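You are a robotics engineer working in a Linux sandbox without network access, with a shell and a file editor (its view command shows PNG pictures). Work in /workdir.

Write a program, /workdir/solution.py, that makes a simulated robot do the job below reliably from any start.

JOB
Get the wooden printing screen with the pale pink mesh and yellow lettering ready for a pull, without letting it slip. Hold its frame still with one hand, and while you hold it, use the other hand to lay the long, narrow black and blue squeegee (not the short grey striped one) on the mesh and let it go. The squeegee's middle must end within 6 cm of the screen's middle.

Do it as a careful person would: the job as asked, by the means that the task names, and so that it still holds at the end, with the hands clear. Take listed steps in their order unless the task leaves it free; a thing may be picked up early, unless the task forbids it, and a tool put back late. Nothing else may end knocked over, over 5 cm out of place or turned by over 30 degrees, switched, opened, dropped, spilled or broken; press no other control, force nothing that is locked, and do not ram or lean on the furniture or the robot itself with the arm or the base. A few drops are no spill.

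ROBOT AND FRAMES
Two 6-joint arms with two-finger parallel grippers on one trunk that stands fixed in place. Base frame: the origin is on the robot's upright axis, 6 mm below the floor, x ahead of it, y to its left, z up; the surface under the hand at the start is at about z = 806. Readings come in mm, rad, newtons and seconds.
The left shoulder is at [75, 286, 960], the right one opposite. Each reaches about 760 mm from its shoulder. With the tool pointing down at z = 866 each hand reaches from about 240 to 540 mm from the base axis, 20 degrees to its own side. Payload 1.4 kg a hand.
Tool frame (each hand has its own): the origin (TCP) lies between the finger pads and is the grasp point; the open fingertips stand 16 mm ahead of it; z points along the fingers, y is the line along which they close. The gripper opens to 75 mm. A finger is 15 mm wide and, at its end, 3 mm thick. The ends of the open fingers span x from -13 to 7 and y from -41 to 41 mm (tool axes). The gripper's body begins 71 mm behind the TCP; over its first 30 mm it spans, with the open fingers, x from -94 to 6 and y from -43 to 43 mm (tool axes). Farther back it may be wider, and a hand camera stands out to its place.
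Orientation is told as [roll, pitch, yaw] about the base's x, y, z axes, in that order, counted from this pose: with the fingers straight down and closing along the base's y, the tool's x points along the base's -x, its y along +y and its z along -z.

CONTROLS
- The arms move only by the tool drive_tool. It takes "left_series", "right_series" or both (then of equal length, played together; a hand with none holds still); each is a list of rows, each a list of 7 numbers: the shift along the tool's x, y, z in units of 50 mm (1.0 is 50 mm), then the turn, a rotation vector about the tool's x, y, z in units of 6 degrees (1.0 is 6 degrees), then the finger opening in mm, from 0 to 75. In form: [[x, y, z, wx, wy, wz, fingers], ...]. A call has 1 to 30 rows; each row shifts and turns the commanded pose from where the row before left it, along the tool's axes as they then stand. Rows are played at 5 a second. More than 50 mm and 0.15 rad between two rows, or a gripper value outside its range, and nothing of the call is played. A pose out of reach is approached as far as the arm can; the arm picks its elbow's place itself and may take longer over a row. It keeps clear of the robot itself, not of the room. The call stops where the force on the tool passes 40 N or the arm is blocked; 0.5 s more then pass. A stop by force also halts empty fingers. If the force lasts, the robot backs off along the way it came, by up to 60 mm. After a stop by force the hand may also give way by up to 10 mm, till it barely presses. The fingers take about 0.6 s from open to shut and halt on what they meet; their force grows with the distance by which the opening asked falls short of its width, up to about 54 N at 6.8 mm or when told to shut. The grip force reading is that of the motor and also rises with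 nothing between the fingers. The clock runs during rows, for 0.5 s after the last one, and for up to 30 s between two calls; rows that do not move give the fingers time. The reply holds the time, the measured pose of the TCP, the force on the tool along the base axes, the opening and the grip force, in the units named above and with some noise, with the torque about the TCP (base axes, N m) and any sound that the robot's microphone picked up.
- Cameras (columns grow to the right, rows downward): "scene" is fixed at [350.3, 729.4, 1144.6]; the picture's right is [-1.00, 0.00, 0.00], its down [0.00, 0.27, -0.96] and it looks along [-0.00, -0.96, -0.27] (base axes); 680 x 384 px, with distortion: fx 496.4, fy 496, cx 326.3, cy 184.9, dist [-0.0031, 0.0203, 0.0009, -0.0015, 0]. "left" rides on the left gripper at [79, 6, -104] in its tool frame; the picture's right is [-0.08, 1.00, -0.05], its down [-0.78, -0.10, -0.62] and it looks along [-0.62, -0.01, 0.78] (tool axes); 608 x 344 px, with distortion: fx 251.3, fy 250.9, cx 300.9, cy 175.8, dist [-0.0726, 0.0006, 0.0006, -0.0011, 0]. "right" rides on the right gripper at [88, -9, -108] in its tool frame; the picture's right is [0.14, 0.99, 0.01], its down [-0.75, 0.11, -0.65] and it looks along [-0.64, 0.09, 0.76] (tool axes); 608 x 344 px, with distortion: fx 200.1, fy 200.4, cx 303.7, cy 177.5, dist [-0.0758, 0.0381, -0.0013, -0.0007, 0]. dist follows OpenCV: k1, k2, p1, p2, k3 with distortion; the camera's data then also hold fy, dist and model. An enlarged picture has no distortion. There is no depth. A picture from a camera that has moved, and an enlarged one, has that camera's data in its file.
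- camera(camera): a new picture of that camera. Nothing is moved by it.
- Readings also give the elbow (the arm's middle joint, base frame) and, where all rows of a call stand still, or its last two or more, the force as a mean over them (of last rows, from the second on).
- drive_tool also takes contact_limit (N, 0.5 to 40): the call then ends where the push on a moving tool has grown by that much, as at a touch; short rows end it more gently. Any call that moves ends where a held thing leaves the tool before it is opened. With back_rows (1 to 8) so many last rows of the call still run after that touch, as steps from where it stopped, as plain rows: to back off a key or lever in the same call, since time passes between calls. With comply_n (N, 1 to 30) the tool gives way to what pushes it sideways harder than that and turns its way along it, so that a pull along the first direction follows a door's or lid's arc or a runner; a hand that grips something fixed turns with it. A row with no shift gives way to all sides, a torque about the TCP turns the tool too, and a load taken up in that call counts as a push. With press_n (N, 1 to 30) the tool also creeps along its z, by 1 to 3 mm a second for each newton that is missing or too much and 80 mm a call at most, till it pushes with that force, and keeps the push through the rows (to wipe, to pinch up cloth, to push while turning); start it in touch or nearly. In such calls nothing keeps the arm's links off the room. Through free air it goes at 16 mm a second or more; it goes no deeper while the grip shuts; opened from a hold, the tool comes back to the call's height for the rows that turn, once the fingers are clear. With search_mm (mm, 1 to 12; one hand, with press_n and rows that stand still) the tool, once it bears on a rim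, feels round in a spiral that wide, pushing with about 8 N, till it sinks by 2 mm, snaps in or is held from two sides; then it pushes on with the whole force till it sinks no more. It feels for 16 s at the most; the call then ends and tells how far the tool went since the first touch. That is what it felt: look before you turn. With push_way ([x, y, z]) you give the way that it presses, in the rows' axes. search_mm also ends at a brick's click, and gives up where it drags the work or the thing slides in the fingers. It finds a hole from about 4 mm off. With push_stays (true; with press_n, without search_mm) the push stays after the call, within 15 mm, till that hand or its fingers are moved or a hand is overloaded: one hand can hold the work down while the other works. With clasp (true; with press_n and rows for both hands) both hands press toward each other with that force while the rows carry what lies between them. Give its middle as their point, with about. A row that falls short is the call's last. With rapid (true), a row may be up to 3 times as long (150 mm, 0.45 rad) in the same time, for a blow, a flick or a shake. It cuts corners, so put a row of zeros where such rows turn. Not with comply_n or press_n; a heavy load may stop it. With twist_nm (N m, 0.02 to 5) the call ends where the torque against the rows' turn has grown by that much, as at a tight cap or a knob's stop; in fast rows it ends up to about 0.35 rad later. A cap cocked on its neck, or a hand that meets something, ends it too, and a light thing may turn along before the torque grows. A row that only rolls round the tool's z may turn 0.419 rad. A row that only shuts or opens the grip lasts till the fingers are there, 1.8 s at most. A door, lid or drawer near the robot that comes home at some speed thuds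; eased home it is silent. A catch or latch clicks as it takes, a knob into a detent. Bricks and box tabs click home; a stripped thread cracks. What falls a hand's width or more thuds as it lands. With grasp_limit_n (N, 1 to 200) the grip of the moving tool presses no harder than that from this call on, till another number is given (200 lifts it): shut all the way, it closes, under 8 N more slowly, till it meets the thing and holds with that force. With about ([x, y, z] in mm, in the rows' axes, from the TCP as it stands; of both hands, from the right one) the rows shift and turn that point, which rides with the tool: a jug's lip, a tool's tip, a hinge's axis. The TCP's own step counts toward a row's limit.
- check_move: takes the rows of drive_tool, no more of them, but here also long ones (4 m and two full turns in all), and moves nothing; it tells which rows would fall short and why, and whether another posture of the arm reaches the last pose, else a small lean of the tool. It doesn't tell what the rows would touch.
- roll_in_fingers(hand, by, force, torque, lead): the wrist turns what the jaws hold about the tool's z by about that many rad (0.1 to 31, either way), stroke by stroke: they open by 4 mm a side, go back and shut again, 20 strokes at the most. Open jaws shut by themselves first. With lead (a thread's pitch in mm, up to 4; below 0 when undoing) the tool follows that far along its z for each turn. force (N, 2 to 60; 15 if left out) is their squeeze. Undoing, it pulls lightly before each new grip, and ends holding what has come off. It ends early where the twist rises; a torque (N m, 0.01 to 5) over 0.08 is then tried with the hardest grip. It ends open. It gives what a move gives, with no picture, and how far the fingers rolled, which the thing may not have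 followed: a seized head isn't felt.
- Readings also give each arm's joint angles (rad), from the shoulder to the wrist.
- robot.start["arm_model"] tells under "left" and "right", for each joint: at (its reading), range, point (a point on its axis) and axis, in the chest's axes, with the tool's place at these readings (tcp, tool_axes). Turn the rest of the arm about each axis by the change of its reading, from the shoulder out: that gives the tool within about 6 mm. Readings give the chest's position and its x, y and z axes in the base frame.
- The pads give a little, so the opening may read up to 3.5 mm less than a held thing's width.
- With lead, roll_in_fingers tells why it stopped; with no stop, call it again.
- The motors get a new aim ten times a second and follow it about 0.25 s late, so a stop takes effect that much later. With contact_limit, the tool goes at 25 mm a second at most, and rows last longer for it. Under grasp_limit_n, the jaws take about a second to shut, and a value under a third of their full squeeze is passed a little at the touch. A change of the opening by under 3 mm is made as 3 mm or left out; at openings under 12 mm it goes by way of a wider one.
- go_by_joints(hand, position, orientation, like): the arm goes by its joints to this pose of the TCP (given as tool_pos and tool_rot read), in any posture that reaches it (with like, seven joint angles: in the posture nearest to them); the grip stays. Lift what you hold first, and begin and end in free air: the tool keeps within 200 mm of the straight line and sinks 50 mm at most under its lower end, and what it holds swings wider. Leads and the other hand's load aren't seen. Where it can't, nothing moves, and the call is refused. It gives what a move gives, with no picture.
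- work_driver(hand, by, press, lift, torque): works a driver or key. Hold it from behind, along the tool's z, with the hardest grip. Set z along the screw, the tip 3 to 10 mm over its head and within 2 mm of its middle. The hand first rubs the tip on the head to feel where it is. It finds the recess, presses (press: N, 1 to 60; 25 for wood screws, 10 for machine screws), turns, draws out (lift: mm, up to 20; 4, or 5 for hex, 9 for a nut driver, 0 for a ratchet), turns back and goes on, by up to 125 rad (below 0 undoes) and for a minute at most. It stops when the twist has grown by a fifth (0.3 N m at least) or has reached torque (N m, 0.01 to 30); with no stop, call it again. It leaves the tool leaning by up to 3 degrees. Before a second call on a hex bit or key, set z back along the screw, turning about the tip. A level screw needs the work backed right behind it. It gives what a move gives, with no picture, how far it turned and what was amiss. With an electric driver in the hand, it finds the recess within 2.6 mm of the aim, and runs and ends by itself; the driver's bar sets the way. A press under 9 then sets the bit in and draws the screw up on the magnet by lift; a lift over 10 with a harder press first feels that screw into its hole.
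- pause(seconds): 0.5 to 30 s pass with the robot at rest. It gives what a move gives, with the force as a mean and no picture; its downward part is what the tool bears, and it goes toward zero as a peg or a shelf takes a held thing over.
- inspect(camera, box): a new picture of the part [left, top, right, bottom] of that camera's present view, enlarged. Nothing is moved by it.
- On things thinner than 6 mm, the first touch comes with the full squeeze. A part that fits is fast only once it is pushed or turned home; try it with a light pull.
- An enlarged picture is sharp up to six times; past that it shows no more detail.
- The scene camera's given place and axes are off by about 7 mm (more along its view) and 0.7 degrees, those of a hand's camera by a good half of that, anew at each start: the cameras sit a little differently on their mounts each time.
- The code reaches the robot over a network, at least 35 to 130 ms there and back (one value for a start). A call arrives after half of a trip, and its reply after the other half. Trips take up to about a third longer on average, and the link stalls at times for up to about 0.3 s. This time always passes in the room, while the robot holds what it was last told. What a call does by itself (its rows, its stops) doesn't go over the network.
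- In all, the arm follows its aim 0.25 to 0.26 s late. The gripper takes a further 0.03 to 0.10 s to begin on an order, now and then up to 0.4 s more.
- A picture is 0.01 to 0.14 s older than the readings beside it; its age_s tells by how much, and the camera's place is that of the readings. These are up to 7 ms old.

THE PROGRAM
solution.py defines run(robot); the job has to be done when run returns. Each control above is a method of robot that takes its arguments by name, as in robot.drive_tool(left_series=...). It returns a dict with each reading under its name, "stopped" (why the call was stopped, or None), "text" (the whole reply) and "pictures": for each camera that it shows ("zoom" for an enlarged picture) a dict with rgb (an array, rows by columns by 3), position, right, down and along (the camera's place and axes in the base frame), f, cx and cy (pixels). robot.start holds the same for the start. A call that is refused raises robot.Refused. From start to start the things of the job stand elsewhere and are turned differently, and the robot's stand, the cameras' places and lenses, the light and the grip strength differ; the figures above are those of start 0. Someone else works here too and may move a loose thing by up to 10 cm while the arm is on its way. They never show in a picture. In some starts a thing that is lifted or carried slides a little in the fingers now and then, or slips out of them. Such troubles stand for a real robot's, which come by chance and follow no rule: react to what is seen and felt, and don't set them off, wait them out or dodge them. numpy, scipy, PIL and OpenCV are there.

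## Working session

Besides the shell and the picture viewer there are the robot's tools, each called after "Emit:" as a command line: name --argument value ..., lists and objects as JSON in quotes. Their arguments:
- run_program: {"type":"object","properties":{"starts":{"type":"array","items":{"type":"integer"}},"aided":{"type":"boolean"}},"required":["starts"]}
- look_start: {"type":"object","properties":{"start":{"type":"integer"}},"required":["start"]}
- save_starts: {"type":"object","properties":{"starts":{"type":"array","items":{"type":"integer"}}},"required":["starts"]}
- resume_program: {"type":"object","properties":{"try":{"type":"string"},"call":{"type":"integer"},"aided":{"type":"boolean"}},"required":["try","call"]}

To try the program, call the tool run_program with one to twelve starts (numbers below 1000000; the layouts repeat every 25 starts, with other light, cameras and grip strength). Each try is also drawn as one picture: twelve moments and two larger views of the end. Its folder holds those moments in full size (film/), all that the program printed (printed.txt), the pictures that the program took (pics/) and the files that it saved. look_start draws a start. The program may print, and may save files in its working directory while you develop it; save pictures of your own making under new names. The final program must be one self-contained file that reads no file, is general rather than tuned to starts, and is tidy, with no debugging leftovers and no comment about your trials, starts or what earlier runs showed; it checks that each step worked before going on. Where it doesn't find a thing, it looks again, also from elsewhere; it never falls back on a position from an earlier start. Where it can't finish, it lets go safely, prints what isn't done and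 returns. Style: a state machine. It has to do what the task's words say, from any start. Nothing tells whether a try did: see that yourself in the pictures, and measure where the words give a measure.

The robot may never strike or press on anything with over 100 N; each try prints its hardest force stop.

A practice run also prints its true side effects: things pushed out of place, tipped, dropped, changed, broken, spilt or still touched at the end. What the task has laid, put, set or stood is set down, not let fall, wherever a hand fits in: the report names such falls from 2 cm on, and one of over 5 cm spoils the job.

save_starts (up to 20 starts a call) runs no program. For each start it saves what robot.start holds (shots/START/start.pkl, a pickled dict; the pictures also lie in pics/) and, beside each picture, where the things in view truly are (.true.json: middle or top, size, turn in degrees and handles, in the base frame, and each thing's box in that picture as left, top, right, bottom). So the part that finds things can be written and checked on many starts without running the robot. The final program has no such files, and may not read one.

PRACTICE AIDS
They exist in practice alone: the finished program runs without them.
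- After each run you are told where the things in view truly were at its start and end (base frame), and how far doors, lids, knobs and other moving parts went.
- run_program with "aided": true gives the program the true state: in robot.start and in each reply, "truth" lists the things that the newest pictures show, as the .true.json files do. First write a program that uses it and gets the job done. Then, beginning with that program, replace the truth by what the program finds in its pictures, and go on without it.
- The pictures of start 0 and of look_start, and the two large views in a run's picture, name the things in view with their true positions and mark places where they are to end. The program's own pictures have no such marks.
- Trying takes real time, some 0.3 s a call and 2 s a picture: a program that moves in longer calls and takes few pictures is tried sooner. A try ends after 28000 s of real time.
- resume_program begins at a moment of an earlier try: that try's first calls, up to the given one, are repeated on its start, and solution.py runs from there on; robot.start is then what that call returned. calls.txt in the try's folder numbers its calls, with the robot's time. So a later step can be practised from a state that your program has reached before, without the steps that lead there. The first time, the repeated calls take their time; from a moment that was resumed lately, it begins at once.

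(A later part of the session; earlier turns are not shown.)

Emit:
run_program --starts '[3424,41515,52619,63716,74817,85922,96003,107119,218240,329311,430406,541527]'

```text
start 3424: the program ran to its end; ended at 127 s after 61 calls; force stops 0; side effects: none; picture: runs/027_start3424/film.png
truly, at the start (base frame, mm): peach printing screen middle [392.0, -136.0, 803.0], turned 95.0 degrees; long squeegee middle [477.0, 161.0, 802.0], turned 84.0 degrees; sponge middle [662.0, 278.0, 801.0]; sponge middle [683.0, 271.0, 821.0]
truly, at the end (base frame, mm): peach printing screen middle [392.0, -136.0, 803.0], turned 95.0 degrees; long squeegee middle [383.0, -126.0, 804.0], turned 167.0 degrees; inky rag middle [649.0, -378.0, 797.0], its own corners [[672.0, -355.0, 791.0], [745.0, -411.0, 791.0], [690.0, -420.0, 792.0], [593.0, -300.0, 792.0]], 55% lying open; sponge middle [662.0, 278.0, 801.0]; sponge middle [683.0, 271.0, 821.0]
The squeegee's middle is 16 mm from the screen's.
Done: the squeegee lies in the middle of the mesh and both hands are clear.

start 41515: the program ran to its end; ended at 114 s after 56 calls; force stops 0; side effects: none; picture: runs/027_start41515/film.png
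truly, at the start (base frame, mm): peach printing screen middle [431.0, -271.0, 816.0], turned -173.0 degrees; long squeegee middle [486.0, 194.0, 815.0], turned 64.0 degrees
truly, at the end (base frame, mm): peach printing screen middle [430.0, -270.0, 816.0], turned -173.0 degrees; long squeegee middle [390.0, -257.0, 817.0], turned -74.0 degrees; inky rag middle [740.0, -443.0, 811.0], its own corners [[764.0, -421.0, 804.0], [836.0, -478.0, 805.0], [781.0, -486.0, 806.0], [687.0, -363.0, 806.0]], 55% lying open
The squeegee's middle is 35 mm from the screen's.
Done: the squeegee lies in the middle of the mesh and both hands are clear.

start 52619: the program ran to its end; ended at 121 s after 63 calls; force stops 0; side effects: none; picture: runs/027_start52619/film.png
truly, at the start (base frame, mm): peach printing screen middle [556.0, -143.0, 813.0], turned 92.0 degrees; long squeegee middle [416.0, 120.0, 811.0], turned -83.0 degrees
truly, at the end (base frame, mm): peach printing screen middle [555.0, -143.0, 813.0], turned 92.0 degrees; long squeegee middle [546.0, -144.0, 814.0], turned -25.0 degrees; inky rag middle [789.0, -502.0, 807.0], its own corners [[813.0, -480.0, 801.0], [886.0, -536.0, 801.0], [830.0, -545.0, 802.0], [735.0, -424.0, 802.0]], 55% lying open; cotton test cloth middle [501.0, 574.0, 801.0], its own corners [[360.0, 686.0, 801.0], [368.0, 465.0, 801.0], [628.0, 473.0, 803.0], [619.0, 693.0, 805.0]], 100% lying open
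The squeegee's middle is 16 mm from the screen's.
Done: the squeegee lies in the middle of the mesh and both hands are clear.

start 63716: the program ran to its end; ended at 122 s after 62 calls; force stops 0; side effects: none; picture: runs/027_start63716/film.png
truly, at the start (base frame, mm): peach printing screen middle [530.0, -191.0, 811.0], turned -118.0 degrees; long squeegee middle [528.0, 223.0, 810.0], turned -108.0 degrees
truly, at the end (base frame, mm): peach printing screen middle [531.0, -190.0, 811.0], turned -118.0 degrees; long squeegee middle [525.0, -168.0, 812.0], turned 135.0 degrees; inky rag middle [771.0, -450.0, 805.0], its own corners [[797.0, -429.0, 799.0], [865.0, -491.0, 799.0], [809.0, -496.0, 800.0], [723.0, -367.0, 801.0]], 55% lying open
The squeegee's middle is 20 mm from the screen's.
Done: the squeegee lies in the middle of the mesh and both hands are clear.

start 74817: the program ran to its end; ended at 134 s after 65 calls; force stops 0; side effects: none; picture: runs/027_start74817/film.png
truly, at the start (base frame, mm): peach printing screen middle [500.0, -225.0, 816.0], turned -172.0 degrees; long squeegee middle [477.0, 239.0, 814.0], turned -2.0 degrees
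truly, at the end (base frame, mm): peach printing screen middle [501.0, -225.0, 816.0], turned -172.0 degrees; long squeegee middle [485.0, -207.0, 816.0], turned -64.0 degrees; inky rag middle [776.0, -448.0, 810.0], its own corners [[800.0, -426.0, 804.0], [871.0, -486.0, 804.0], [815.0, -492.0, 805.0], [724.0, -367.0, 805.0]], 55% lying open
The squeegee's middle is 16 mm from the screen's.
Done: the squeegee lies in the middle of the mesh and both hands are clear.

start 85922: the program ran to its end; ended at 110 s after 55 calls; force stops 0; side effects: none; picture: runs/027_start85922/film.png
truly, at the start (base frame, mm): peach printing screen middle [543.0, -155.0, 806.0], turned -62.0 degrees; long squeegee middle [553.0, 193.0, 804.0], turned -41.0 degrees
truly, at the end (base frame, mm): peach printing screen middle [543.0, -154.0, 806.0], turned -62.0 degrees; long squeegee middle [536.0, -153.0, 807.0], turned 2.0 degrees; inky rag middle [790.0, -444.0, 800.0], its own corners [[815.0, -422.0, 794.0], [885.0, -482.0, 794.0], [829.0, -488.0, 795.0], [740.0, -362.0, 795.0]], 55% lying open
The squeegee's middle is 14 mm from the screen's.
Done: the squeegee lies in the middle of the mesh and both hands are clear.

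start 96003: the program ran to its end; ended at 118 s after 55 calls; force stops 0; side effects: none; picture: runs/027_start96003/film.png
truly, at the start (base frame, mm): peach printing screen middle [490.0, -189.0, 811.0], turned 116.0 degrees; long squeegee middle [511.0, 193.0, 810.0], turned 92.0 degrees
truly, at the end (base frame, mm): peach printing screen middle [489.0, -188.0, 811.0], turned 116.0 degrees; long squeegee middle [483.0, -180.0, 812.0], turned 179.0 degrees; inky rag middle [734.0, -422.0, 806.0], its own corners [[760.0, -401.0, 799.0], [828.0, -463.0, 799.0], [772.0, -468.0, 800.0], [686.0, -340.0, 800.0]], 55% lying open
The squeegee's middle is 9 mm from the screen's.
Done: the squeegee lies in the middle of the mesh and both hands are clear.

start 107119: the program ran to its end; ended at 123 s after 60 calls; force stops 0; side effects: none; picture: runs/027_start107119/film.png
truly, at the start (base frame, mm): peach printing screen middle [556.0, -143.0, 813.0], turned 92.0 degrees; long squeegee middle [416.0, 120.0, 811.0], turned -83.0 degrees
truly, at the end (base frame, mm): peach printing screen middle [555.0, -144.0, 813.0], turned 92.0 degrees; long squeegee middle [548.0, -144.0, 814.0], turned -25.0 degrees; inky rag middle [789.0, -502.0, 807.0], its own corners [[813.0, -480.0, 801.0], [886.0, -536.0, 801.0], [830.0, -545.0, 802.0], [735.0, -424.0, 802.0]], 55% lying open; cotton test cloth middle [501.0, 574.0, 801.0], its own corners [[360.0, 686.0, 801.0], [368.0, 465.0, 801.0], [628.0, 473.0, 803.0], [619.0, 693.0, 805.0]], 100% lying open
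The squeegee's middle is 17 mm from the screen's.
Done: the squeegee lies in the middle of the mesh and both hands are clear.

start 218240: the program ran to its end; ended at 121 s after 61 calls; force stops 0; side effects: none; picture: runs/027_start218240/film.png
truly, at the start (base frame, mm): peach printing screen middle [431.0, -271.0, 816.0], turned -173.0 degrees; long squeegee middle [486.0, 194.0, 815.0], turned 64.0 degrees
truly, at the end (base frame, mm): peach printing screen middle [431.0, -271.0, 816.0], turned -173.0 degrees; long squeegee middle [409.0, -247.0, 817.0], turned -65.0 degrees; inky rag middle [740.0, -443.0, 811.0], its own corners [[764.0, -421.0, 804.0], [836.0, -478.0, 805.0], [781.0, -486.0, 806.0], [687.0, -363.0, 806.0]], 55% lying open
The squeegee's middle is 26 mm from the screen's.
Done: the squeegee lies in the middle of the mesh and both hands are clear.

start 329311: the program ran to its end; ended at 108 s after 55 calls; force stops 0; side effects: none; picture: runs/027_start329311/film.png
truly, at the start (base frame, mm): peach printing screen middle [540.0, -122.0, 804.0], turned -63.0 degrees; long squeegee middle [489.0, 103.0, 802.0], turned -178.0 degrees
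truly, at the end (base frame, mm): peach printing screen middle [540.0, -122.0, 804.0], turned -63.0 degrees; long squeegee middle [539.0, -112.0, 804.0], turned 180.0 degrees; inky rag middle [804.0, -378.0, 798.0], its own corners [[827.0, -354.0, 792.0], [902.0, -407.0, 792.0], [847.0, -418.0, 793.0], [746.0, -302.0, 793.0]], 55% lying open
The squeegee's middle is 8 mm from the screen's.
Done: the squeegee lies in the middle of the mesh and both hands are clear.

start 430406: the program ran to its end; ended at 129 s after 62 calls; force stops 0; side effects: none; picture: runs/027_start430406/film.png
truly, at the start (base frame, mm): peach printing screen middle [436.0, -203.0, 819.0], turned -16.0 degrees; long squeegee middle [488.0, 202.0, 818.0], turned -54.0 degrees; inky rag middle [707.0, -374.0, 814.0], its own corners [[734.0, -355.0, 807.0], [798.0, -422.0, 807.0], [742.0, -422.0, 808.0], [665.0, -288.0, 809.0]], 55% lying open
truly, at the end (base frame, mm): peach printing screen middle [436.0, -203.0, 819.0], turned -16.0 degrees; long squeegee middle [426.0, -193.0, 820.0], turned -78.0 degrees; inky rag middle [707.0, -374.0, 814.0], its own corners [[734.0, -355.0, 807.0], [798.0, -422.0, 807.0], [742.0, -422.0, 808.0], [665.0, -288.0, 809.0]], 55% lying open
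The squeegee's middle is 12 mm from the screen's.
Done: the squeegee lies in the middle of the mesh and both hands are clear.

start 541527: the program ran to its end; ended at 111 s after 54 calls; force stops 0; side effects: none; picture: runs/027_start541527/film.png
truly, at the start (base frame, mm): peach printing screen middle [384.0, -58.0, 807.0], turned 40.0 degrees; long squeegee middle [334.0, 354.0, 805.0], turned -81.0 degrees; inky rag middle [614.0, -426.0, 801.0], its own corners [[639.0, -404.0, 795.0], [708.0, -465.0, 795.0], [653.0, -471.0, 796.0], [563.0, -345.0, 796.0]], 55% lying open; sponge middle [669.0, 228.0, 804.0]; sponge middle [688.0, 220.0, 825.0]
truly, at the end (base frame, mm): peach printing screen middle [384.0, -57.0, 807.0], turned 40.0 degrees; long squeegee middle [382.0, -58.0, 808.0], turned -32.0 degrees; inky rag middle [614.0, -426.0, 801.0], its own corners [[639.0, -404.0, 795.0], [708.0, -465.0, 795.0], [653.0, -471.0, 796.0], [563.0, -345.0, 796.0]], 55% lying open; ink spatula middle [801.0, -411.0, 896.0], turned 18.0 degrees; sponge middle [669.0, 228.0, 804.0]; sponge middle [688.0, 220.0, 825.0]; ink tub middle [825.0, -423.0, 845.0], turned -90.0 degrees; inky plastic bag middle [824.0, -423.0, 828.0]
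The squeegee's middle is 7 mm from the screen's.
Done: the squeegee lies in the middle of the mesh and both hands are clear.
```

```bash
cd /workdir && cmp solution.py runs/027_start3424/solution.py && echo same; python3 -c "
from PIL import Image, ImageDraw
import glob
rs=sorted(glob.glob('runs/027_*'))
W=Image.new('RGB',(6*320,6*190))
for i,r in enumerate(rs):
    fs=sorted(glob.glob(r+'/film/*.png'))[-3:]
    for j,f in enumerate(fs):
        im=Image.open(f).convert('RGB').crop((0,10,640,390)).resize((320,190),Image.LANCZOS)
        ImageDraw.Draw(im).text((4,6),r[14:]+' '+f.split('_')[-1][:-4],fill='yellow')
        W.paste(im,(((i%2)*3+j)*320,(i//2)*190))
W.save('dev/final_sheet.jpg',quality=92)
"
```

```text
same
```

View /workdir/dev/final_sheet.jpg

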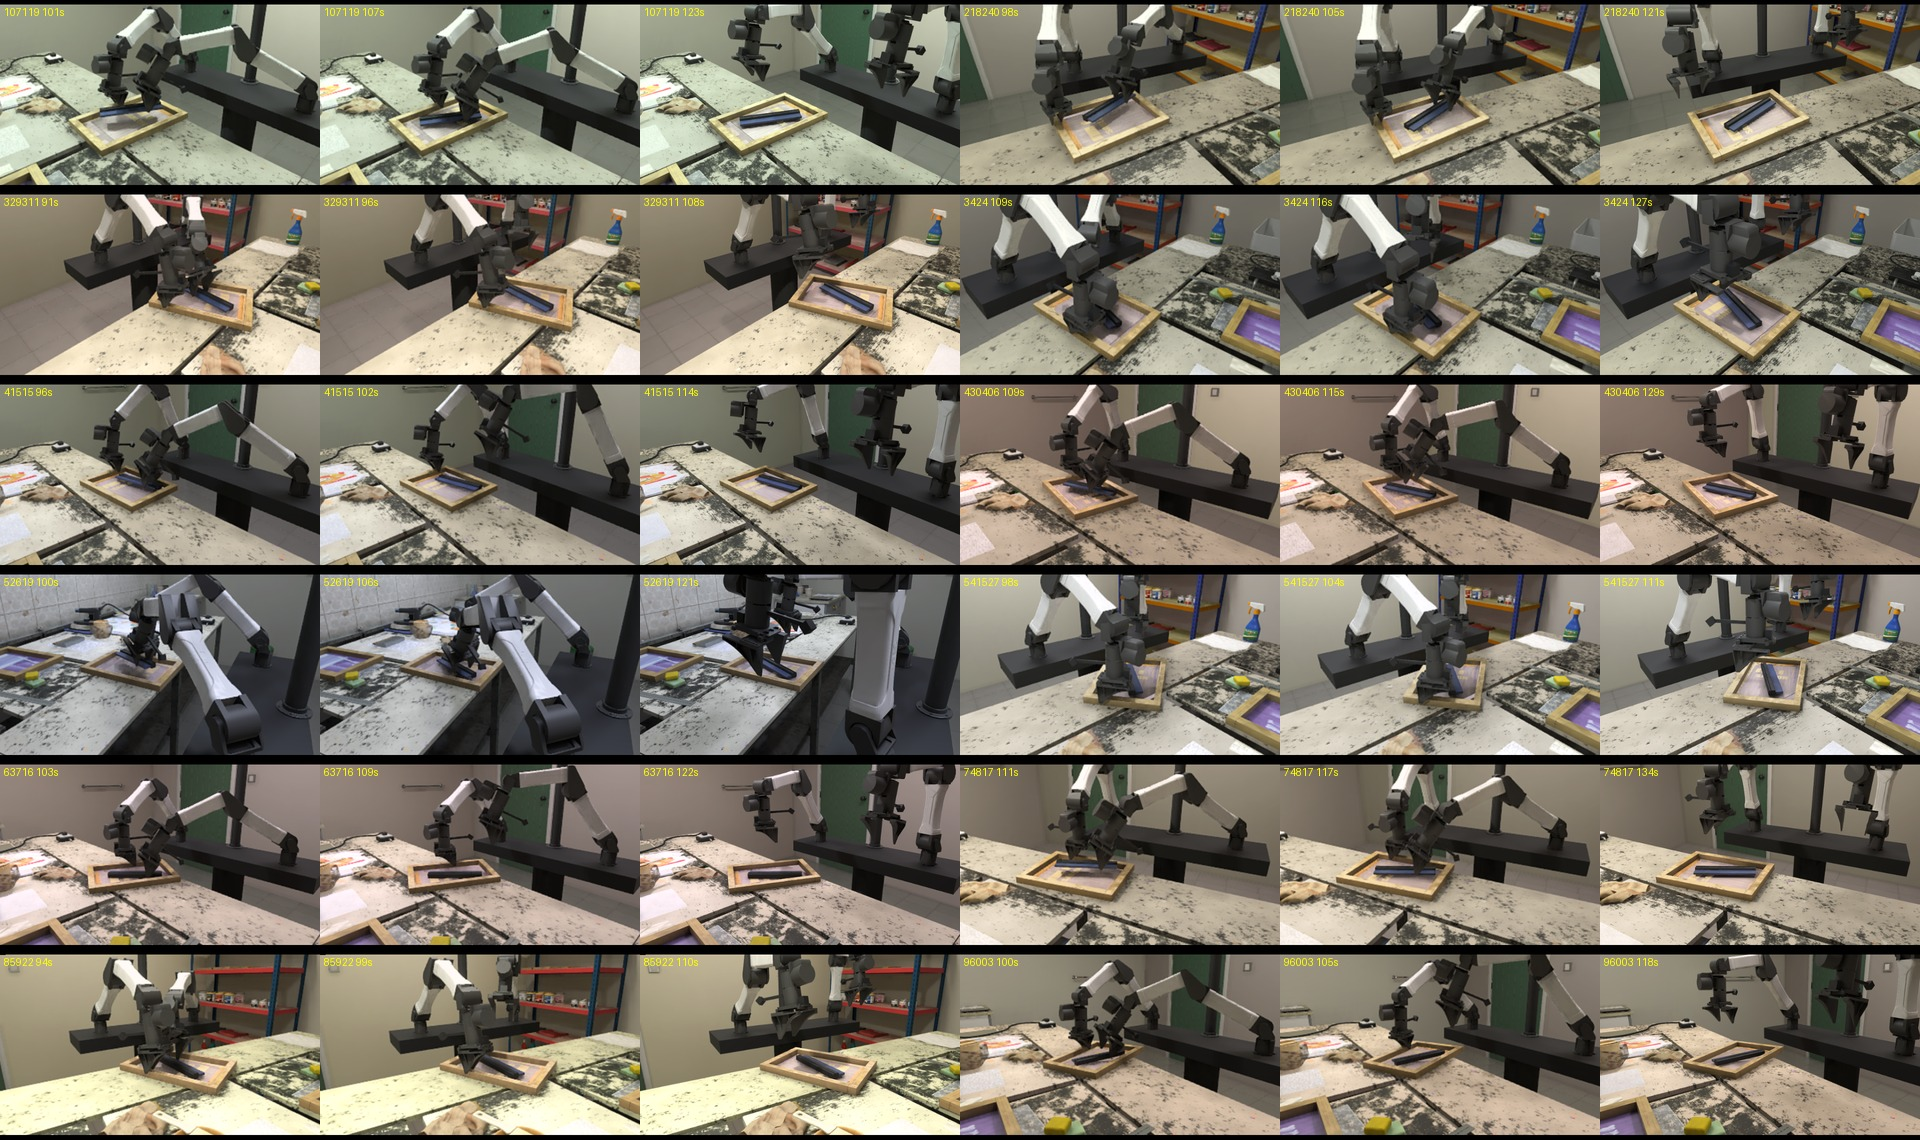

